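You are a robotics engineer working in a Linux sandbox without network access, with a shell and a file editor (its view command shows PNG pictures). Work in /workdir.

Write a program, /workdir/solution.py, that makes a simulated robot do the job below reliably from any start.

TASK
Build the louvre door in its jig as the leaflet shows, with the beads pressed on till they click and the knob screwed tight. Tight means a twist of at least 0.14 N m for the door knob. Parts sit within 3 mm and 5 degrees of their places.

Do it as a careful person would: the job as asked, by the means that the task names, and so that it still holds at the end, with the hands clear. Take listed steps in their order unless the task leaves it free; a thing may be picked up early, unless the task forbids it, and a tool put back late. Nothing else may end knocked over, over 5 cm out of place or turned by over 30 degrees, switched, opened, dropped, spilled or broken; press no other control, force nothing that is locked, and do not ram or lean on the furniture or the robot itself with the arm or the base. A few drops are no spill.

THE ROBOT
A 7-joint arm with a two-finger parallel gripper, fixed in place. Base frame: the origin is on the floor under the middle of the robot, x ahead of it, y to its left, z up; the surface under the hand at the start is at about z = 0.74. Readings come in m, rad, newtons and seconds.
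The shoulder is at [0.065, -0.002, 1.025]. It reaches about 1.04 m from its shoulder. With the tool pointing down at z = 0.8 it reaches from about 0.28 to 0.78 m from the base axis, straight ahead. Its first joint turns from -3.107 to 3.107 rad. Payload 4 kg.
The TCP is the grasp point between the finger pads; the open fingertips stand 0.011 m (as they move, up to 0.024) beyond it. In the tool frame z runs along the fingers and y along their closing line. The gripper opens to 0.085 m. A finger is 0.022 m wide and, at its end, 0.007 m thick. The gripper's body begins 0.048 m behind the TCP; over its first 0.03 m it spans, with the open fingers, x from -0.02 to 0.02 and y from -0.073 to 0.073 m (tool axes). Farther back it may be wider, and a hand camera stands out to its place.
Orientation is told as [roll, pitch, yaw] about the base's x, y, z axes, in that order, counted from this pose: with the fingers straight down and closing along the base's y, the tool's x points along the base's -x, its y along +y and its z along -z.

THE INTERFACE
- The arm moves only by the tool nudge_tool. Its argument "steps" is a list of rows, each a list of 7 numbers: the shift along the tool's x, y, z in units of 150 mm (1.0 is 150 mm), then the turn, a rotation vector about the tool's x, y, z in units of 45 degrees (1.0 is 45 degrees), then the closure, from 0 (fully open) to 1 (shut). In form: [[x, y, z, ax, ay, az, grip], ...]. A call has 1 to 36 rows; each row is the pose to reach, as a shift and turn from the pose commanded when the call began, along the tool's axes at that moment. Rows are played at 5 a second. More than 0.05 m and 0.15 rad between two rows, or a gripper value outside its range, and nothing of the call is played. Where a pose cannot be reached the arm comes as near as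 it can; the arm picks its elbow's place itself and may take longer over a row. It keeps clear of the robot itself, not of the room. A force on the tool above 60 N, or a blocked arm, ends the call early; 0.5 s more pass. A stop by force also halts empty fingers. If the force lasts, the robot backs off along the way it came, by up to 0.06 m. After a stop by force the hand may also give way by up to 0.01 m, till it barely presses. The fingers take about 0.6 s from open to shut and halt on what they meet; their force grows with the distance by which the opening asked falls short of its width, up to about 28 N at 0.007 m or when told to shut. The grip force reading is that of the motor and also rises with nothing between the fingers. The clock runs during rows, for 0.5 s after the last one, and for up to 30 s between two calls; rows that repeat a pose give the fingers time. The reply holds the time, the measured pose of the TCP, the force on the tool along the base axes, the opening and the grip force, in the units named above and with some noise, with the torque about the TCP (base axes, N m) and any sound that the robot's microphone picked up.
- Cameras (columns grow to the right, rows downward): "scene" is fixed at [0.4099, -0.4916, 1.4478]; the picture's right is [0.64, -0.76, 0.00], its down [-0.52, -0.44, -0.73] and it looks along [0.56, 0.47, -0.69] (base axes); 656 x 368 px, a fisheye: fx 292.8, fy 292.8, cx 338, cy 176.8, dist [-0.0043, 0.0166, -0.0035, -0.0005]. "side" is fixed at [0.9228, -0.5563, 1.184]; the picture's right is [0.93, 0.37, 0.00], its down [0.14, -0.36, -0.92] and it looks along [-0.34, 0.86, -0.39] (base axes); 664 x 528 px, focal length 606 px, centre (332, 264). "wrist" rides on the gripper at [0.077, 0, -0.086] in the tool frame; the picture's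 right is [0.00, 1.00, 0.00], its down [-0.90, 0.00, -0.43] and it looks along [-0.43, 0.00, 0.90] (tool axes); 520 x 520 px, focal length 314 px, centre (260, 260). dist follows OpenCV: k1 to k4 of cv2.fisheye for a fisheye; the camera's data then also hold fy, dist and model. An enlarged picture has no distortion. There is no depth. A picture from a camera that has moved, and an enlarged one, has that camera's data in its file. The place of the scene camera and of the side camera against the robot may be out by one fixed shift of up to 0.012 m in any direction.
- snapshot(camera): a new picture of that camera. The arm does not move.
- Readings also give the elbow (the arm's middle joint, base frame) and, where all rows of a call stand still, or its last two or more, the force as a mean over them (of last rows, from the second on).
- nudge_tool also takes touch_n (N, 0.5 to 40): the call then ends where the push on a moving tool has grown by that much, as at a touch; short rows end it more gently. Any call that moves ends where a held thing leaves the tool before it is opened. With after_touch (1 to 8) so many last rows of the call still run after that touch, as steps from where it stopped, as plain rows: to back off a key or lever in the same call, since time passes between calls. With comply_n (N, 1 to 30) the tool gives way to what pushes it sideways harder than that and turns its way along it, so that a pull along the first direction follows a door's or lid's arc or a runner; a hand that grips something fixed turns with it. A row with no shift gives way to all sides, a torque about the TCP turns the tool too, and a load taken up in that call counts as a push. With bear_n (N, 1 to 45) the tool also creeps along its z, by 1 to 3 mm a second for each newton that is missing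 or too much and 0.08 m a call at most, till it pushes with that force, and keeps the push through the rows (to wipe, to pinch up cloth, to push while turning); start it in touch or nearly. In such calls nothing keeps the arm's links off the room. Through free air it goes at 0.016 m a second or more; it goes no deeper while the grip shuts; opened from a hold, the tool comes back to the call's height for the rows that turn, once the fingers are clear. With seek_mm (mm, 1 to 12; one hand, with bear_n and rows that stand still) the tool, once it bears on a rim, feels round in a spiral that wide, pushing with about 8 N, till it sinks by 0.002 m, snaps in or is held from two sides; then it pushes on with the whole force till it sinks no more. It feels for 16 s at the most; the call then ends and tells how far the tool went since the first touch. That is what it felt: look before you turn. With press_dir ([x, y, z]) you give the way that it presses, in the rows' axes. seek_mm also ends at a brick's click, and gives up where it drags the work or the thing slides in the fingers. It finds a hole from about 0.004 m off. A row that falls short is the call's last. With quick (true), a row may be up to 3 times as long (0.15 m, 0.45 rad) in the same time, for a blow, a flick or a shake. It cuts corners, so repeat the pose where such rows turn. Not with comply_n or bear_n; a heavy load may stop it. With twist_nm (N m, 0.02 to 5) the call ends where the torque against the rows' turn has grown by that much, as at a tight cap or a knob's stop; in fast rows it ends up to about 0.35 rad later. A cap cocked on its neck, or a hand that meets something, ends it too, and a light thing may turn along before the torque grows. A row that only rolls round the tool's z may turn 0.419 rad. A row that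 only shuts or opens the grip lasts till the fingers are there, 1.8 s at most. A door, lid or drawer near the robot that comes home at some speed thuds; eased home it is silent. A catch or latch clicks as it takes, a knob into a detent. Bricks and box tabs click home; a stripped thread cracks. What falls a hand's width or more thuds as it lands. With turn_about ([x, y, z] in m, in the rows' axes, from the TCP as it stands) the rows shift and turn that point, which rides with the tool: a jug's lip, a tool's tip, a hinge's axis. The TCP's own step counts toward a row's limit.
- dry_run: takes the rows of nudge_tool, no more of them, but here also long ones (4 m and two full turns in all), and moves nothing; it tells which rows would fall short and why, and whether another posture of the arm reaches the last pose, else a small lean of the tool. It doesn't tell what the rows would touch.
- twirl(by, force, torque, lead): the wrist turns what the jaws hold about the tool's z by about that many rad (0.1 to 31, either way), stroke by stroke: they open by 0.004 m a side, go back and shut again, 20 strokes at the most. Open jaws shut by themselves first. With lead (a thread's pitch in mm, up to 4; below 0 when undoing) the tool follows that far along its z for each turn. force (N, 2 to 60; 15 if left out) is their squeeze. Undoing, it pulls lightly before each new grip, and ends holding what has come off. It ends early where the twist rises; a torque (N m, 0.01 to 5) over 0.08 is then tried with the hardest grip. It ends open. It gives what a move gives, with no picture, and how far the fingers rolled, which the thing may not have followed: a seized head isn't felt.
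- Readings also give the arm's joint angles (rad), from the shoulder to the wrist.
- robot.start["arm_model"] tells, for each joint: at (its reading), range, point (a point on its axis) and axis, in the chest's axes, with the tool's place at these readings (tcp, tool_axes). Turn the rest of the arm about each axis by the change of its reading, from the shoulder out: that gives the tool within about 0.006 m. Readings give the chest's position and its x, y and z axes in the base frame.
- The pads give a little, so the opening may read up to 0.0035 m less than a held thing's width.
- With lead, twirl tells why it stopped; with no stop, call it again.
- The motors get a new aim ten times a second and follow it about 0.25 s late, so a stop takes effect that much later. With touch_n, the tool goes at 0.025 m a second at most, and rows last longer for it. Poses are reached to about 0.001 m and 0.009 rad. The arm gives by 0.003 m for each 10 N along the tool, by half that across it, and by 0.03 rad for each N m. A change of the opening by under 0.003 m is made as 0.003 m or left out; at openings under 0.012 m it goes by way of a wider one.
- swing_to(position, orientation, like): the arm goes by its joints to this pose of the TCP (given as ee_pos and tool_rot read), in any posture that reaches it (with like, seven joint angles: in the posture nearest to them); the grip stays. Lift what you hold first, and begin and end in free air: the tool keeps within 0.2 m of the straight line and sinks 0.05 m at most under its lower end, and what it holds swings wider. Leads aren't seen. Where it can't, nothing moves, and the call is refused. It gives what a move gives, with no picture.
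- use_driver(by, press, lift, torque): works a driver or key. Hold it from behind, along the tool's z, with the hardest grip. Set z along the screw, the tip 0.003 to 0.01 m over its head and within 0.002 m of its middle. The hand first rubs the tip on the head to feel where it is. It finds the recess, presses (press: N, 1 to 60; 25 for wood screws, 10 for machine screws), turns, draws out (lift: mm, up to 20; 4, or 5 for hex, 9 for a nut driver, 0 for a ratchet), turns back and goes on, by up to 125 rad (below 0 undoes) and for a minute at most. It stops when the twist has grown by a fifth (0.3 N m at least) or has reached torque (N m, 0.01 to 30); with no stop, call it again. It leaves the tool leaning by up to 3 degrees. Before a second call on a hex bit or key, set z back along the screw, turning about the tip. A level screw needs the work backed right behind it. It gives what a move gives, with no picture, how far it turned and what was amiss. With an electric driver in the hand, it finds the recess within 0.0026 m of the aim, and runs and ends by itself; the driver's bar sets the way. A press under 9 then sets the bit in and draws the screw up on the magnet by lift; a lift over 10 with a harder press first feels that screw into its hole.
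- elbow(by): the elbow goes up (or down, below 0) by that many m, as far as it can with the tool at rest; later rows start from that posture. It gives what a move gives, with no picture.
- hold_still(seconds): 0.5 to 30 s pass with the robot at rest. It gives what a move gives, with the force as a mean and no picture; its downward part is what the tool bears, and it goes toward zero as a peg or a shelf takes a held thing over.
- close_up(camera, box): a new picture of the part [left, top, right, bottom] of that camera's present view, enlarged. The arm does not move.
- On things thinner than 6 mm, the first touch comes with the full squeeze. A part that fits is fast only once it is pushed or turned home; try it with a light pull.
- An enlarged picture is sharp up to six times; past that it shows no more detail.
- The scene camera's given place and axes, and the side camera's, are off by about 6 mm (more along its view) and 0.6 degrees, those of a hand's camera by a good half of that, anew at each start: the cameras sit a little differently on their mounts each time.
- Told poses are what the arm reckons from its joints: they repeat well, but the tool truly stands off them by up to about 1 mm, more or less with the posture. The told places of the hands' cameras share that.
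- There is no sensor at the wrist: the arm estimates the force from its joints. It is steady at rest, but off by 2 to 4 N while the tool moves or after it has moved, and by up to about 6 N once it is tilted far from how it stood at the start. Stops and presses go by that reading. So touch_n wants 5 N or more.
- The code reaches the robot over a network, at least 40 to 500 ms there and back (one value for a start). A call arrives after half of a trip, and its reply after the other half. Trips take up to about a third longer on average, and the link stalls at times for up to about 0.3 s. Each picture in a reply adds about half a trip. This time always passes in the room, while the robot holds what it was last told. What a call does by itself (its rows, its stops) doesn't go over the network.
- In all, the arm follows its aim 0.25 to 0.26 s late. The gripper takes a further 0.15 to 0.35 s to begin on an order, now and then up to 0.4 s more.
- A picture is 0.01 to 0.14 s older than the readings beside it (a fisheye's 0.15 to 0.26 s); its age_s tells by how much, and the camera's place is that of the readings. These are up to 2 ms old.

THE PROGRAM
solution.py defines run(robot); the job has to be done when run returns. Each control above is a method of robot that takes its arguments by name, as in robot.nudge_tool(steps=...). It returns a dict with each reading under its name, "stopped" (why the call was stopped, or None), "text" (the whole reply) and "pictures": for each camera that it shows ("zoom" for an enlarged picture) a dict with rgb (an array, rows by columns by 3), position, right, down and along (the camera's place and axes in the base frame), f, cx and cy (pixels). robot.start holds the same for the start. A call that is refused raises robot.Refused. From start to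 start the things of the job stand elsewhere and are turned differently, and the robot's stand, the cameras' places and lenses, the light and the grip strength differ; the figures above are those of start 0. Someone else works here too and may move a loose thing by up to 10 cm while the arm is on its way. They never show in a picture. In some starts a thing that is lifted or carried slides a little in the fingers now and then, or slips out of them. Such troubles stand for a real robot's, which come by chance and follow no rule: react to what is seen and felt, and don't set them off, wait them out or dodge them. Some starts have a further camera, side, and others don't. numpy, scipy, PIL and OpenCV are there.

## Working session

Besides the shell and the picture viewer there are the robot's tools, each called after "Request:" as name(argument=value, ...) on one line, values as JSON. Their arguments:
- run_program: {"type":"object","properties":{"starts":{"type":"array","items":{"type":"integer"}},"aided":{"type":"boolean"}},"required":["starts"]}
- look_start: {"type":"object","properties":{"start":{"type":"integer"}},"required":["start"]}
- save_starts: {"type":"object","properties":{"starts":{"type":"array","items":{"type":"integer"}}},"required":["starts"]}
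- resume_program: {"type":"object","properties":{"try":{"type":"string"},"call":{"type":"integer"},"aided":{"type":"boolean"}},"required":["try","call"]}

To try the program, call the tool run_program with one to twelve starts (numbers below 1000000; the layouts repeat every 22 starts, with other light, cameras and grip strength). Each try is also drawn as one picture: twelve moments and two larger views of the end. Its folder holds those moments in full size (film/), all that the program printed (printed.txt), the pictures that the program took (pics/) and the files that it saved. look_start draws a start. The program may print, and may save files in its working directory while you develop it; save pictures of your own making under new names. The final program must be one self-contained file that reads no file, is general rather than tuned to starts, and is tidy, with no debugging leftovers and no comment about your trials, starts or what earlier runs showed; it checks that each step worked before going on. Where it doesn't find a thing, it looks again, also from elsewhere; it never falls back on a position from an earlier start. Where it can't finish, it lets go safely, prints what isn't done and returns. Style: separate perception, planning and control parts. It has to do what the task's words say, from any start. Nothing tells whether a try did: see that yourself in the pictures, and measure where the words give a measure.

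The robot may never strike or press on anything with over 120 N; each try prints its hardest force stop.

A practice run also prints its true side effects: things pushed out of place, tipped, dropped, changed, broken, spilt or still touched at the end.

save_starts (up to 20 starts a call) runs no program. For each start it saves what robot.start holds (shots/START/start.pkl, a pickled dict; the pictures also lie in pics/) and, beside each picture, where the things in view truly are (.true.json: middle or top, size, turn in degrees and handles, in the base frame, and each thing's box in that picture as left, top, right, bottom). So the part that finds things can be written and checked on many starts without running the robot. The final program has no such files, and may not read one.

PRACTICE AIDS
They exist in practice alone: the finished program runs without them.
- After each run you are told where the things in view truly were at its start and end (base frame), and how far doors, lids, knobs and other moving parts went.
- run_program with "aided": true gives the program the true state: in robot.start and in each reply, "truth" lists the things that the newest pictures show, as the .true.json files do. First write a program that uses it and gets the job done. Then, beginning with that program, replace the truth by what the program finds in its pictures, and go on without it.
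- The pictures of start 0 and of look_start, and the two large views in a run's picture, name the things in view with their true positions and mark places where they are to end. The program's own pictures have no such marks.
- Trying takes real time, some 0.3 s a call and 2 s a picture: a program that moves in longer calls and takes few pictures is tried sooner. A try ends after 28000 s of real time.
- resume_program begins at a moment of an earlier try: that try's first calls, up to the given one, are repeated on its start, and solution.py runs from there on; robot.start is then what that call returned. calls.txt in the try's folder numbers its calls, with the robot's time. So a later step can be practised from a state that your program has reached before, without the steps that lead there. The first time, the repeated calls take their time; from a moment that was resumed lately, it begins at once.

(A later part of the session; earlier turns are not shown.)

```bash
cd /workdir; cat dev/src/00_head.py dev/src/10_kit.py
```

```text
"""Builds the louvre door in its jig: stiles, rails, pegs, slats, beads and knob.

Lengths are in millimetres, angles in degrees, forces in newtons and poses are 4 x 4 matrices.
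Each part has its x along its length and its z up, and is gripped across its y.
The jig's x runs to the robot's right, its y away from the robot, and z = 0 is the top of its board.

Sections: geometry, the kit, perception, planning, control, the job.
"""
import collections
import functools
import itertools
import re

import cv2
import numpy as np
from scipy.ndimage import gaussian_filter1d
from scipy.optimize import least_squares
from scipy.spatial import ConvexHull, cKDTree
from scipy.spatial.transform import Rotation

TABLE_Z = 740.0


class Setback(Exception):
    """A step has not worked out."""


class Dropped(Setback):
    """The part has left the hand, at about this position."""

    def __init__(self, name, position):
        super().__init__(f'the {name} has slipped out of the fingers')
        self.position = position


# ======================================================================================
# Geometry
# ======================================================================================

def frame(position=(0, 0, 0), axes=np.eye(3)):
    pose = np.eye(4)
    pose[:3, :3], pose[:3, 3] = axes, position
    return pose


def shift(x=0.0, y=0.0, z=0.0):
    return frame((x, y, z))


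def turn(x=0.0, y=0.0, z=0.0):
    """The rotation with this rotation vector."""
    return frame(axes=Rotation.from_rotvec([x, y, z], degrees=True).as_matrix())


def offset(six):
    return shift(*six[:3]) @ turn(*six[3:])


def difference(start, end):
    """The six numbers for which start @ offset(six) is end."""
    step = inv(start) @ end
    return np.r_[step[:3, 3], Rotation.from_matrix(step[:3, :3]).as_rotvec(degrees=True)]


def inv(pose):
    return frame(-pose[:3, :3].T @ pose[:3, 3], pose[:3, :3].T)


def apply(pose, points):
    return np.asarray(points, float) @ pose[:3, :3].T + pose[:3, 3]


def norm(vectors):
    return np.linalg.norm(vectors, axis=-1)


def heading(vector):
    return np.degrees(np.arctan2(vector[1], vector[0]))


def wrap(angle, period=360):
    return (angle + period / 2) % period - period / 2


def sin(angle):
    return np.sin(np.radians(angle))


def ramp(values, zero, one):
    return np.clip((values - zero) / (one - zero), 0, 1)


def grid(*axes):
    return np.array(list(itertools.product(*axes)), float)


def span(low, high, step):
    return np.linspace(low, high, int(np.ceil(abs(high - low) / step)) + 1)


def box(x, y, z):
    """Corners of a box; each argument is a (low, high) pair or a half size."""
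    return grid(*[(-side, side) if np.isscalar(side) else side for side in (x, y, z)])


def lathe(*profile, centre=(0, 0)):
    """Corners of a round body about z with this profile of (radius, z) pairs."""
    angles = np.radians(np.arange(0, 360, 12))
    return np.array([(centre[0] + r * np.cos(a), centre[1] + r * np.sin(a), z) for r, z in profile for a in angles])


class Shape:
    """A rigid body made of convex solids, with notch edges on its top and round spots on its top or underside."""

    def __init__(self, name, solids, spots=(), notches=(), extras=()):
        self.name = name
        self.solids = list(solids)      # these give the outline in a picture
        self.spots = list(spots)        # (centre, radius, +1 if bright or -1 if dark)
        self.notches = list(notches)    # (start, end, direction of the darker side)
        self.pieces = (*solids, *extras)
        self.planes = [np.unique(ConvexHull(piece).equations.round(5), axis=0) for piece in self.pieces]
        corners = np.vstack(self.pieces)
        self.low, self.high = corners.min(0), corners.max(0)
        self.middle = (np.vstack(solids).min(0) + np.vstack(solids).max(0)) / 2

    def distance(self, points):
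        """A lower bound of each point's distance from the body; negative inside."""
        return np.min([(points @ p[:, :3].T + p[:, 3]).max(1) for p in self.planes], axis=0)

    def skin(self, step=15):
        """Points on the boxes round the body's solids."""
        points = []
        for solid in self.pieces:
            inside = grid(*[span(a, b, step) for a, b in zip(solid.min(0), solid.max(0))])
            points.append(inside[((inside == solid.min(0)) | (inside == solid.max(0))).any(1)])
        return np.vstack(points)

    def surface(self):
        """Points on the body itself."""
        skin = self.skin(4)
        return np.vstack([skin[self.distance(skin) < 0.5], *self.pieces])


class Thing:
    """A shape at a pose in the base frame."""

    def __init__(self, shape, pose):
        self.shape, self.pose = shape, pose
        self.astray = False             # it may lie anyhow, not as it was laid out
        self.tries = 0                  # how often it has been chosen

    @property
    def position(self):
        return self.pose[:3, 3]

    @property
    def middle(self):
        return apply(self.pose, self.shape.middle)

    def aligned_with(self, pose, distance, angle):
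        """Whether it lies near this pose, with its z along that pose's z one way or the other."""
        return norm(self.middle - apply(pose, self.shape.middle)) < distance and norm(np.cross(self.pose[:3, 2], pose[:3, 2])) < sin(angle)


def clearance(points, things, floor=TABLE_Z):
    """How far these points keep from the things and from the height of the floor under them (50 at the most)."""
    least = min(50.0, points[:, 2].min() - floor)
    for thing in things:
        local, reach = apply(inv(thing.pose), points), max(least, 0)
        local = local[((local > thing.shape.low - reach) & (local < thing.shape.high + reach)).all(1)]
        if len(local):
            least = min(least, thing.shape.distance(local).min())
    return least


def inside(corners, points):
    """How far each point lies inside the polygon with these corners, seen from above."""
    sides = ConvexHull(corners).equations
    return -(points[..., :2] @ sides[:, :2].T + sides[:, 2]).max(-1)
# ======================================================================================
# The kit and the hand
# ======================================================================================

BOARD = 12.0                            # thickness of the jig's board
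STILE_Y, RAIL_X = 88.0, 147.0           # middles of the stiles and rails in the jig
SLOT_X = 10.2 + 26.0 * np.arange(-4, 5)  # middles of the slots' mouths along a stile
PIN_X, PIN_Y = 90.0, 9.5                # a bead's pins on a stile, y towards the slots
STUD_Y = -13.0
BEAD_ROLL = 36.0                        # how a bead leans that lies on its pins and on one edge
SLOT_DEPTH = 33.6                       # from a slot's mouth to its bottom, at 45 degrees


def stile_shape(name, side):
    """A stile with its slots towards `side` (+1 or -1 along y); z = 0 is its underside."""
    spots = [((x, 0, 15), 4.25, -1) for x in (-RAIL_X, RAIL_X)]
    spots += [((x, side * PIN_Y, 30), 2.75, -1) for x in (-PIN_X, PIN_X)]
    notches = []
    for x in SLOT_X:
        notches.append(((x - 5.45, side * 15, 30), (x - 5.45, side * 21, 30), (1, 0, 0)))
        notches.append(((x - 4.5, side * 14, 30), (x + 2, side * 14, 30), (0, side, 0)))
    stud = [lathe((3, 30), (3, 42), centre=(0, STUD_Y))] if side > 0 else []
    return Shape(name, [box(168, 22, (0, 15)), box(126, 22, (0, 30))], spots, notches, stud)


KNOB_STILE = stile_shape('knob stile', 1)
PLAIN_STILE = stile_shape('plain stile', -1)
STILES = (KNOB_STILE, PLAIN_STILE)
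RAIL = Shape('rail', [box(110, 21, (15, 30)), box(66, 21, (0, 30))],
             spots=[((x, 0, 30), 4.25, -1) for x in (-STILE_Y, STILE_Y)])
PEG = Shape('peg', [lathe((3, 0), (4, 1.5), (4, 40.5), (3, 42))])
SLAT = Shape('slat', [np.vstack([box(73.5, 3, (1.5, 28.5)), box(73.5, 1.5, (0, 30))])])
BEAD = Shape('bead', [box(125, 12, (0, 8))], spots=[((x, 0, -7), 2.3, 1) for x in (-PIN_X, PIN_X)],
             extras=[lathe((2.5, -7), (2.5, 0), centre=(x, 0)) for x in (-PIN_X, PIN_X)])
KNOB = Shape('knob', [lathe((9, 0), (9, 2), (7.8, 9)), lathe((8, 10.5), (16, 15.5), (16, 25.5), (14.8, 27), (8, 30.8), (1, 32))],
             spots=[((0, 0, 0), 3, -1)])

JIG = Shape('jig', [box(195, 136.5, (-BOARD, 0))], extras=[box(116, 65.6, (0, 3))],
            spots=[((sx * x, sy * y, 10.1), 3.0, 1)
                   for x, y in ((138.4, 120.4), (178.4, 80.4)) for sx in (-1, 1) for sy in (-1, 1)])
FENCES = Shape('fences', [box(157, (110.4, 129), (0, 10)), box(157, (-129, -110.4), (0, 10)),
                          box((168.4, 187), 99, (0, 10)), box((-187, -168.4), 99, (0, 10))])
RACK = Shape('slat rack', [box(62, 121, (0, 8)), box((45, 55), 122, (0, 24)), box((-55, -45), 122, (0, 24))])
BLOCK = Shape('peg block', [box(32, 32, (0, 18))])
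REST = Shape('bead rest', [box(65, 41, (0, 5)), box((55, 65), 41, (0, 12)), box((-65, -55), 41, (0, 12))])
LEAFLET = Shape('leaflet', [np.vstack([box(212, (0, 190), (0, 4)), box(212, (142, 152), (270, 278))])])
PEG_HOLES = grid((-18, 18), (-18, 18))
RACK_Y = 26.0 * np.arange(-4, 5)
SLOTS = [shift(x, 0, 30) @ turn(y=45) @ turn(z=90) for x in SLOT_X]      # a slat at each slot's mouth, in the jig
CONTENTS = {RACK: (SLAT, [shift(0, y, 15) for y in RACK_Y]), BLOCK: (PEG, [shift(x, y, 6) for x, y in PEG_HOLES])}
# Where parts sink into other things: (that thing, the part, its poses there).
SEATS = [*((holder, *contents) for holder, contents in CONTENTS.items()),
         (JIG, SLAT, [slot @ shift(z=-SLOT_DEPTH) for slot in SLOTS]),
         (JIG, PEG, [shift(x, y, 15) for x, y in grid((-RAIL_X, RAIL_X), (-STILE_Y, STILE_Y))]),
         (KNOB_STILE, BEAD, [shift(0, PIN_Y, 30)]), (PLAIN_STILE, BEAD, [shift(0, -PIN_Y, 30)]),
         (KNOB_STILE, KNOB, [shift(0, STUD_Y, 36)])]
KNOB_WIDTH = 32.0

CAMERA_MOUNT = shift(76.7, 0, -86) @ turn(y=-25.5) @ turn(z=90)
FULL_GAP = 85.0


def slot_side(stile):
    return 1 if stile is KNOB_STILE else -1


def fingertip(gap):
    """How far the fingertips stand beyond the TCP at this opening."""
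    return 24.2 - 57 * (1 - np.sqrt(1 - ((gap / 2 - 5.5) / 57) ** 2))


def finger_solids(gap):
    """Pads, their backing, the links and the palm, in the tool frame."""
    half, tip = gap / 2, fingertip(gap)
    finger = [box(12, (half, half + 8.5), (tip - 38, tip + 1)),
              box(10, (half + 2, half + 15), (tip - 38, tip - 4)),
              np.vstack([box(18, (half + 1.5, half + 15), (tip - 50, tip - 38)), box(18, (8, 21), (-82, -74))]),
              np.vstack([box(10, (half + 8, half + 35), (tip - 56, tip - 40)), box(10, (50, 75), (-90, -73))])]
    return finger + [solid * (1, -1, 1) for solid in finger] + [box(20, 28, (-80, -50.5))]


@functools.lru_cache
def hand_points(gap):
    """Points on the outside of the hand, its camera and the wrist, in the tool frame."""
    half, tip = gap / 2, fingertip(gap)
    pad = grid((-11, -5.5, 0, 5.5, 11), (half, half + 7.5), (tip, tip - 6, tip - 12, tip - 24))
    backing = grid((-9, 0, 9), [half + 14], (tip - 5, tip - 12, tip - 24))
    links = grid((-19, 0, 19), (half + 8, half + 16), [tip - 37])
    elbows = np.vstack([grid((-9, 9), [half + 34], (tip - 41, tip - 52)), grid((-9, 9), [74], (-74, -90))])
    finger = np.vstack([pad, backing, links, elbows])
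    boxes = [box(20, 20, (-75, -48)), box((-66, -38), 19, (-110, -64)), box((62, 104), 22, (-110, -72)),
             box((45, 95), 46, (-170, -125))]
    wrist = lathe(*[(47, z) for z in (-90, -130, -170, -220, -270, -320)])[::3]
    return np.vstack([finger, finger * (1, -1, 1), *boxes, wrist])
```

```bash
cd /workdir; cat dev/src/20_perception.py dev/src/22_fit.py
```

```text
# ======================================================================================
# Perception
# ======================================================================================

class Optics:
    """What has been learnt about the hand camera: its place on the tool, the error of that, and its colours."""

    def __init__(self):
        self.mount = CAMERA_MOUNT
        self.mount_error = np.eye(4)
        self.table_colour = None


class View:
    """One picture of the hand camera."""

    def __init__(self, picture, gap, optics):
        self.rgb = np.ascontiguousarray(picture['rgb'][..., :3])
        self.focal, self.centre = picture['f'], np.array([picture['cx'], picture['cy']]) - 0.5
        axes = Rotation.from_matrix(np.column_stack([picture[k] for k in ('right', 'down', 'along')])).as_matrix()
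        self.told = frame(1000 * np.asarray(picture['position']), axes)
        self.optics = optics
        self.hidden = np.zeros(self.rgb.shape[:2], np.uint8)
        for solid in finger_solids(gap):
            self.paint(self.hidden, self.pixels(apply(inv(optics.mount @ optics.mount_error), solid)))
        self.hidden[[0, 1, -2, -1]] = self.hidden[:, [0, 1, -2, -1]] = 1
        self.depth = np.full(self.hidden.shape, 3000, np.float32)       # how far each pixel can see at the most

    @property
    def pose(self):
        return self.told @ self.optics.mount_error

    @property
    def hand(self):
        """The pose of the tool when the picture was taken."""
        return self.told @ inv(self.optics.mount)

    def materials(self):
        return materials(self)

    def pixels(self, local):
        return self.focal * local[..., :2] / np.maximum(local[..., 2:], 5) + self.centre

    def rays(self, pixels):
        """The points at a depth of 1 that these pixels see, in the camera's frame."""
        return np.concatenate([(pixels - self.centre) / self.focal, np.ones((*pixels.shape[:-1], 1))], axis=-1)

    def project(self, points):
        return self.pixels(apply(inv(self.pose), points))

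    def scale(self, points):
        """Pixels per millimetre at these points."""
        return self.focal / np.maximum(apply(inv(self.pose), points)[..., 2], 5)

    def sample(self, pixels, image=None, border=0):
        flat = np.asarray(pixels, np.float32).reshape(-1, pixels.shape[-2], 2)
        image = self.rgb.astype(np.float32) if image is None else image
        values = cv2.remap(image, flat, None, cv2.INTER_LINEAR, borderValue=(border,) * 4)
        return values.reshape(pixels.shape[:-1] + image.shape[2:])

    def covered(self, screens=()):
        """The mask of the pixels that the hand or these things take up."""
        mask = self.hidden.copy()
        for thing in screens:
            for solid in thing.shape.solids:
                corners = apply(thing.pose, solid)
                self.paint(mask, self.project(corners), 1 + 0.8 * self.scale(corners.mean(0)))
        return mask

    @staticmethod
    def paint(mask, pixels, margin=0):
        hull = cv2.convexHull(np.clip(pixels, -30000, 30000).round().astype(np.int32))
        cv2.fillConvexPoly(mask, hull, 1)
        if margin:
            cv2.polylines(mask, [hull], True, 1, int(min(2 * margin + 1, 200)))


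# ---- materials and the plan view -----------------------------------------------------

MATERIALS = ('table', 'wood', 'walnut', 'steel', 'brass', 'paper', 'pine', 'dark wood')


def log_colour(view):
    red, green, blue = cv2.split(np.log(cv2.GaussianBlur(view.rgb.astype(np.float32), (0, 0), 0.7) + 6))
    return np.dstack([red - green, blue - green, green])


def is_green(colours):
    return (colours[..., 0] < -0.07) & (colours[..., 1] < 0) & (colours[..., 2] > 4)


def table_colour(views):
    """The median colour of the green table top, or None where too little of it shows."""
    colours = np.vstack([log_colour(view)[view.hidden == 0][::7] for view in views])
    green = colours[is_green(colours)]
    return np.median(green, axis=0) if len(green) > 1500 else None


def materials(view):
    """For each pixel, how much it looks like each of MATERIALS (0 to 1)."""
    reference, own = view.optics.table_colour.copy(), table_colour([view])
    if own is not None:
        reference[2] = own[2]
    warm, blue, light = cv2.split((log_colour(view) - reference).astype(np.float32))
    yellow = warm - blue + 0.2 * ramp(view.rgb[..., 0].astype(np.float32), 245, 253) * ramp(blue, 0.02, -0.03)
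    bright, burnt_out = ramp(light, -0.2, 0.02), ramp(view.rgb[..., :2].min(2).astype(np.float32), 243, 252)
    return np.dstack([ramp(warm, 0.17, 0.09) * ramp(abs(blue), 0.15, 0.09) * ramp(light, -1.2, -0.9),
                      np.maximum(ramp(yellow, 0.28, 0.38) * bright, burnt_out),
                      ramp(warm, 0.17, 0.27) * ramp(light, 0.05, -0.08) * ramp(blue, -0.2, -0.1),
                      ramp(blue, 0.1, 0.16) * ramp(warm, 0.32, 0.25),
                      ramp(blue, -0.25, -0.38) * ramp(light, -0.3, 0),
                      ramp(yellow, 0.36, 0.3) * ramp(warm, 0.1, 0.17) * bright,
                      np.maximum(ramp(yellow, 0.28, 0.38) * np.maximum(bright, ramp(blue, -0.15, -0.25)), burnt_out),
                      ramp(warm, 0.14, 0.24) * ramp(light, 0.05, -0.15)]).astype(np.float32)


class PlanView:
    """The materials that some pictures show in a level plane, seen as from straight above."""

    CELL = 2.0

    def __init__(self, views, height, low, high, screens=()):
        self.height, self.origin = height, np.asarray(low[:2], float)
        x, y = np.meshgrid(*[np.arange(a, b, self.CELL) for a, b in zip(low[:2], high[:2])])
        points = np.dstack([x, y, np.full_like(x, height)])
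        total, weights = np.zeros(x.shape + (len(MATERIALS),), np.float32), np.zeros(x.shape, np.float32)
        for view in views:
            pixels, eye = view.project(points), view.pose[:3, 3]
            steepness = (eye[2] - height) / norm(points - eye)
            weight = (view.sample(pixels, view.covered(screens), 1) == 0) * (steepness > 0.5) * steepness ** 12
            total += weight[..., None] * np.dstack([view.sample(pixels, view.materials[..., :4].copy()),
                                                    view.sample(pixels, view.materials[..., 4:].copy())])
            weights += weight
        self.layers = {name: total[..., k] / np.maximum(weights, 1e-9) for k, name in enumerate(MATERIALS)}
        self.layers['seen'] = (weights > 0).astype(np.float32)

    def cells(self, points):
        return (np.asarray(points)[..., :2] - self.origin) / self.CELL

    def places(self, mask, stride=2):
        return np.argwhere(mask[::stride, ::stride])[:, ::-1] * stride * self.CELL + self.origin

    def erase(self, thing, margin=2):
        """Takes a thing that is already known out of the plan."""
        mask = np.zeros(self.layers['seen'].shape, np.uint8)
        View.paint(mask, self.cells(apply(thing.pose, box(*zip(thing.shape.low, thing.shape.high)))), margin / self.CELL)
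        for name in ('wood', 'brass', 'paper', 'pine') + (() if thing.shape is REST else ('walnut',)):
            self.layers[name][mask > 0] = 0

    def scores(self, pattern, places, yaws):
        """How well the pattern matches at each yaw (rows) and place (columns)."""
        result = np.zeros((len(yaws), len(places)), np.float32)
        cells = self.cells(places).astype(np.float32)
        for row, yaw in zip(result, yaws):
            axes = turn(z=yaw)[:2, :2] / self.CELL
            for layer, weight, points in pattern.zones:
                where = cells[:, None] + (points @ axes.T).astype(np.float32)
                row += weight * cv2.remap(self.layers[layer], where, None, cv2.INTER_LINEAR).mean(1)
        return result

    def refine(self, pattern, place, yaw, step):
        """The best (score, level pose at the table's height) near this place and yaw."""
        places, yaws = place + grid(span(-5, 5, 1), span(-5, 5, 1)), yaw + np.linspace(-step, step, 9)
        scores = self.scores(pattern, places, yaws)
        row, column = np.unravel_index(scores.argmax(), scores.shape)
        return scores.max(), shift(*places[column], TABLE_Z) @ turn(z=yaws[row])

    def find(self, pattern, count, within):
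        """The best matches of a pattern as (score, pose)."""
        layer, _, points = pattern.zones[0]
        places = self.places(within & (cv2.blur(self.layers[layer], (pattern.blur, pattern.blur)) > 0.15))[:30000]
        step = min(pattern.period, np.degrees(5 / norm(points).max()))
        yaws = np.arange(0, pattern.period, step)
        if not len(places):
            return []
        scores, found = self.scores(pattern, places, yaws), []
        while len(found) < count and scores.max() > 0.7 * pattern.least:
            left, matches = scores.max(0), []
            for _ in range(12):
                best = left.argmax()
                matches.append(self.refine(pattern, places[best], yaws[scores[:, best].argmax()], step))
                left[norm(places - places[best]) < 10] = 0
            score, pose = max(matches, key=lambda match: match[0])
            if score < pattern.least:
                break
            found.append((score, pose))
            local = apply(inv(pose), np.c_[places, np.full(len(places), TABLE_Z)])[:, :2]
            scores[:, (abs(local) < abs(points).max(0) + 10).all(1)] = 0
        return found


class Pattern:
    """How a thing looks from above: zones of (layer, weight, points), the first of them its body."""

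    def __init__(self, height, period, least, blur, *zones):
        self.height, self.period, self.least, self.blur, self.zones = height, period, least, blur, zones


def bar_pattern(layer, height, length, width, least):
    """A bar of this half length and half width with something else around it."""
    along, across = span(6 - length, length - 6, 12), span(4 - width, width - 4, 12)
    return Pattern(height, 180, least, 5, (layer, 0.6, grid(along, across)),
                   (layer, 0.4, grid((4 - length, length - 4), across)),
                   (layer, -0.5, grid(along, (-width - 6, width + 6))),
                   (layer, -0.5, grid((-length - 7, length + 7), across)))


def ring(radius, count=12, centres=((0, 0),)):
    angles = np.arange(count) * 2 * np.pi / count
    return np.vstack([centre + radius * np.c_[np.cos(angles), np.sin(angles)] for centre in np.asarray(centres)])


JIG_PATTERN = Pattern(15, 180, 0.5, 15, ('steel', 0.5, grid(span(-110, 110, 28), span(-58, 58, 29))),
                      ('steel', 0.5, np.vstack([grid(span(-120, 120, 30), (-120, 120)), grid((-178, 178), span(-60, 60, 20))])),
                      ('steel', -1, np.vstack([grid(span(-120, 120, 30), (-73, 73)), grid((-126, 126), span(-60, 60, 20))])))
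STILE_PATTERN = bar_pattern('wood', 26, 168, 20, 0.55)
RAIL_PATTERN = bar_pattern('wood', 30, 110, 21, 0.55)
BEAD_PATTERN = bar_pattern('walnut', 17, 125, 12, 0.5)
RACK_PATTERN = Pattern(41, 180, 0.55, 15, ('wood', 0.3, grid(span(-40, 40, 20), RACK_Y)),
                       ('wood', 0.8, grid((-69, 69), RACK_Y)), ('wood', -0.8, grid((-69, 69), RACK_Y[1:] - 13)),
                       ('wood', -0.4, grid((-79, 79), RACK_Y)))
BLOCK_PATTERN = Pattern(18, 90, 0.6, 9, ('wood', 0.6, np.vstack([ring(8, 4), ring(18, 4), ring(28, 4), box(28, 28, 0)[::2, :2]])),
                        ('wood', 0.4, np.vstack([grid((-29, 29), (-6, 6)), grid((-6, 6), (-29, 29))])),
                        ('wood', -1, np.vstack([grid((-36, 36), span(-28, 28, 14)), grid(span(-28, 28, 14), (-36, 36))])))
REST_PATTERN = Pattern(10, 180, 0.35, 15, ('pine', 0.5, grid(span(-60, 60, 15), span(-36, 36, 8))),
                       ('pine', 0.6, grid((-63, 63), span(-36, 36, 8))), ('pine', -0.6, grid((-71, 71), span(-36, 36, 8))),
                       ('table', -0.8, grid(span(-60, 60, 20), span(-37, 37, 18))),
                       ('table', 0.4, grid(span(-60, 60, 20), (-47, 47))))
KNOB_PATTERN = Pattern(24, 30, 0.36, 3, ('wood', 0.5, np.vstack([ring(5), ring(12)])), ('brass', 0.6, ring(11)),
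                       ('wood', -0.7, ring(22, 24)), ('paper', -1, ring(30, 24)))
LEAFLET_PATTERN = Pattern(0, 360, 0.55, 3, ('paper', 0.8, grid(span(-200, 200, 16), [5])),
                          ('paper', -0.8, grid(span(-200, 200, 16), [-5])),
                          ('paper', 0.2, grid((-204, 204), (4, 8))), ('paper', -0.2, grid((-222, 222), (0, 4))))
PATTERNS = {KNOB_STILE: STILE_PATTERN, PLAIN_STILE: STILE_PATTERN, RAIL: RAIL_PATTERN, BEAD: BEAD_PATTERN,
            KNOB: KNOB_PATTERN, RACK: RACK_PATTERN, BLOCK: BLOCK_PATTERN, REST: REST_PATTERN}
# ---- fitting a shape to the edges in pictures ----------------------------------------

OUTLINE, NOTCH, SPOT = range(3)


def along_edges(view, pose, starts, ends, pitch=6):
    """Points along these edges of a shape: (points, their edge's index, share of a full sample)."""
    length = norm(view.project(apply(pose, ends)) - view.project(apply(pose, starts)))
    counts = np.clip(np.round(length / pitch), 1, 300).astype(int)
    edge = np.repeat(np.arange(len(starts)), counts)
    part = np.concatenate([(np.arange(n) + 0.5) / n for n in counts])
    return starts[edge] + part[:, None] * (ends - starts)[edge], edge, np.minimum(length / pitch, 1)[edge]


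def normals_in_picture(view, pose, starts, ends, beside):
    """Unit normals of these edges in the picture, pointing away from the points `beside` them."""
    a, b, c = (view.project(apply(pose, points)) for points in (starts, ends, beside))
    normals = (b - a)[:, ::-1] * (1, -1) / np.maximum(norm(b - a), 1e-9)[:, None]
    return normals * np.where(((c - a) * normals).sum(1) > 0, -1, 1)[:, None]


class Edges:
    """Samples of the edges that a shape at some pose should show in one picture."""

    def __init__(self, view, shape, pose, covered):
        self.view = view
        groups = self.outline(shape, pose) + self.marks(shape, pose)
        points, normals, weights, kinds = (np.concatenate(column) for column in zip(*groups))
        pixels = view.project(apply(pose, points))
        clear = view.sample(pixels[:, None] + normals[:, None] * [[-2], [0], [2]], covered, 1).max(1) == 0
        clear &= apply(inv(view.pose) @ pose, points)[:, 2] < view.sample(pixels[None], view.depth)[0] + 3
        self.points, self.normals, self.weights, self.kinds = points[clear], normals[clear], weights[clear], kinds[clear]
        self.pixels = pixels[clear]
        self.scale = view.scale(apply(pose, self.points))
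        self.covered = covered

    def outline(self, shape, pose):
        hulls, groups = [], []
        for solid in shape.solids:
            pixels = self.view.project(apply(pose, solid))
            starts = solid[cv2.convexHull(pixels.astype(np.float32), returnPoints=False).ravel()]
            ends = np.roll(starts, -1, axis=0)
            normals = normals_in_picture(self.view, pose, starts, ends, np.tile(solid.mean(0), (len(starts), 1)))
            hulls.append((starts, ends, normals, (normals * self.view.project(apply(pose, starts))).sum(1)))
        for own in hulls:
            points, edge, weights = along_edges(self.view, pose, own[0], own[1])
            outside = self.view.project(apply(pose, points)) + 0.5 * own[2][edge]
            keep = np.ones(len(points), bool)
            for other in hulls:
                keep &= (outside @ other[2].T > other[3]).any(1)
            groups.append((points[keep], own[2][edge][keep], weights[keep], np.full(keep.sum(), OUTLINE)))
        return groups

    def marks(self, shape, pose):
        """Notches and the rims of spots that face the camera; their normals point to the brighter side."""
        eye = apply(inv(pose), self.view.pose[:3, 3])
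        from_above, from_below = eye[2] > shape.high[2] + 20, eye[2] < -0.5 * norm(eye)
        lines = [(NOTCH, a, b, np.add(a, dark)) for a, b, dark in shape.notches if from_above]
        for centre, radius, sign in shape.spots:
            if from_above if centre[2] > 0 else from_below:
                rim = centre + np.c_[ring(radius / np.cos(np.pi / 24), 24), np.zeros(24)]
                lines += [(SPOT, a, b, a + sign * (a - centre)) for a, b in zip(rim, np.roll(rim, -1, axis=0))]
        if not lines:
            return []
        kinds, starts, ends, darker = (np.array(column) for column in zip(*lines))
        points, edge, weights = along_edges(self.view, pose, starts, ends, pitch=3)
        return [(points, normals_in_picture(self.view, pose, starts, ends, darker)[edge], weights, kinds[edge])]

    def responses(self, reach):
        """Offsets along the normals (pixels), how much each looks like the edge expected, and the glare there."""
        half = np.ceil(reach * np.median(self.scale) + 1.5)
        steps = np.arange(-half - 4, half + 4.1, 0.5)
        across = self.pixels[:, None] + self.normals[:, None] * steps[:, None]
        tangents = self.normals[:, None, ::-1] * (1, -1)
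        colours = np.mean([self.view.sample(across + k * tangents) for k in (-1.2, 0, 1.2)], axis=0)
        slope = 2 * gaussian_filter1d(colours, 2, axis=1, order=1)
        inside = np.roll(gaussian_filter1d(colours, 2, axis=1), 5, axis=1) + 6
        warm = np.log(inside[..., 0] / inside[..., 2]) - self.view.optics.table_colour[:2] @ (1, -1)
        burnt_out = ramp(colours[..., :2].min(2), 243, 252)
        woody = np.maximum(ramp(warm, 0.1, 0.25), np.roll(burnt_out, 5, axis=1))
        response = np.where((self.kinds == OUTLINE)[:, None], norm(slope) * (0.2 + 0.8 * woody),
                            np.maximum(slope.sum(2), 0) / np.sqrt(3))
        response /= 20 + gaussian_filter1d(colours.mean(2), 4, axis=1) / 8
        response *= self.view.sample(across, self.covered, 1) == 0
        glare = 0.7 * (np.roll(burnt_out, 4, axis=1) - np.roll(burnt_out, -4, axis=1))
        return steps[8:-8], response[:, 8:-8], glare[:, 8:-8]

    def measure(self, reach):
        """Finds for each sample the edge within `reach` millimetres of it."""
        self.targets = self.strength = np.zeros(len(self.points))
        if not len(self.points):
            return self
        steps, response, glare = self.responses(reach)
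        peaks = (response >= np.roll(response, 1, 1)) & (response > np.roll(response, -1, 1))
        peaks[:, [0, -1]] = False
        merit = peaks * np.sqrt(response) * np.exp(-0.7 * (steps / steps[-1]) ** 2)
        rows, best = np.arange(len(merit)), np.clip(merit.argmax(1), 1, len(steps) - 2)
        before, peak, after = (response[rows, best + k] for k in (-1, 0, 1))
        found = steps[best] + 0.25 * np.clip((after - before) / np.maximum(2 * peak - before - after, 1e-6), -1, 1)
        self.targets = (self.pixels * self.normals).sum(1) + found - glare[rows, best]
        self.strength = ramp(peak, 0.07, 0.3) * (merit.max(1) > 0)
        return self

    def misses(self, pose):
        """Distances (mm) of the samples from the edges found, were the shape at this pose."""
        return ((self.view.project(apply(pose, self.points)) * self.normals).sum(1) - self.targets) / self.scale

    def residuals(self, pose, tolerance):
        """The misses, weighted so that a least-squares fit heeds far-off edges little."""
        spread = np.hypot(tolerance, 0.35 / self.scale)
        misses = self.misses(pose) / spread
        weight = self.weights * self.strength * np.where(self.kinds == SPOT, 2, 1)
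        return np.sign(misses) * np.sqrt(weight * np.log1p(misses ** 2))

    def agreement(self, pose):
        """For each sample, whether a clear edge lies where the pose has it."""
        return ramp(self.strength, 0.1, 0.4) * (abs(self.misses(pose)) < np.hypot(0.45, 0.9 / self.scale))


class Fit:
    """The pose at which a shape matches some pictures best, starting from a guess.

    `freedom` tells how far each of the pose's six numbers may be off, in the frame `pivot` of the shape.
    `screens` are things that hide it.
    """

    def __init__(self, views, shape, guess, freedom, reach=4.0, screens=(), pivot=np.eye(4)):
        self.shape, self.pose = shape, guess
        freedom, amounts = np.asarray(freedom, float), np.zeros(6)
        covers = [view.covered(screens) for view in views]
        about, back = guess @ pivot, inv(pivot)

        def posed(values):
            return about @ offset(values * freedom) @ back

        for step in (reach, reach, reach / 2, min(reach / 2, 1.2), 0.7, 0.5):
            self.edges = [Edges(v, shape, self.pose, c).measure(step) for v, c in zip(views, covers)]
            amounts = least_squares(
                lambda values: np.concatenate([values] + [e.residuals(posed(values), step / 4) for e in self.edges]),
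                amounts, method='lm', max_nfev=60, diff_step=None).x
            self.pose = posed(amounts)
        self.weights = np.concatenate([e.weights for e in self.edges])
        self.kinds = np.concatenate([e.kinds for e in self.edges])
        self.agreed = np.concatenate([e.agreement(self.pose) for e in self.edges])

    def support(self, *kinds):
        """The share of the edges in view (of these kinds) that the pictures bear out."""
        weights = self.weights * (np.isin(self.kinds, kinds) if kinds else 1)
        return float(weights @ self.agreed / (weights.sum() + 3))


def best_fit(views, guesses, freedom, **options):
    """The best of the fits that start from these things."""
    fits = [Fit(views, guess.shape, guess.pose, freedom, **options) for guess in guesses]
    return max(fits, key=lambda fit: fit.support() + fit.support(NOTCH, SPOT))


def first_good_fit(views, shape, guesses, freedom, **options):
    """The fit from the first of these poses that is well borne out, or else the best one."""
    best = None
    for guess in guesses:
        fit = Fit(views, shape, guess, freedom, reach=3, **options)
        best = fit if best is None or fit.support() > best.support() + 0.03 else best
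        if best.support() > 0.8:
            break
    return best


def calibrate(views, guess):
    """Finds the camera's error of mounting from pictures of the empty jig; returns the jig's pose and the fit's error."""
    optics = views[0].optics
    poses = [Fit([view], JIG, guess, (8, 8, 3, 1, 1, 2), reach=8).pose for view in views]
    freedom, values = np.array([4, 4, 4, 0.5, 0.5, 0.5, 10, 10, 1, 0.05, 0.05, 3]), np.zeros(12)
    for reach in (1.5, 0.8):
        edges = [Edges(view, JIG, pose, view.hidden).measure(reach) for view, pose in zip(views, poses)]

        def residuals(values, tolerance):
            optics.mount_error = offset((values * freedom)[:6])
            pose = guess @ offset((values * freedom)[6:])
            return np.concatenate([3 * values] + [e.residuals(pose, tolerance) * np.where(e.kinds == SPOT, 1, 0.4)
                                                  for e in edges])

        for tolerance in (5, 0.5):
            values = least_squares(residuals, values, args=(tolerance,), method='lm').x
        residuals(values, 1)
        poses = [guess @ offset((values * freedom)[6:])] * len(views)
    misses = np.concatenate([e.misses(poses[0])[e.strength > 0.3] for e in edges])
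    return poses[0], np.median(abs(misses)) if len(misses) > 100 else np.inf


def reconcile(accounts):
    """The two shifts, in the base frame and in the tool frame, that lead from the first pose of each pair to the second."""
    terms = np.vstack([np.c_[np.eye(3), read[:3, :3]] for read, _ in accounts] + [np.diag([0.2, 0.2, 1, 0.1, 0.1, 0.05])])
    gaps = np.concatenate([told[:3, 3] - read[:3, 3] for read, told in accounts] + [np.zeros(6)])
    return np.linalg.lstsq(terms, gaps, rcond=None)[0].reshape(2, 3)
```

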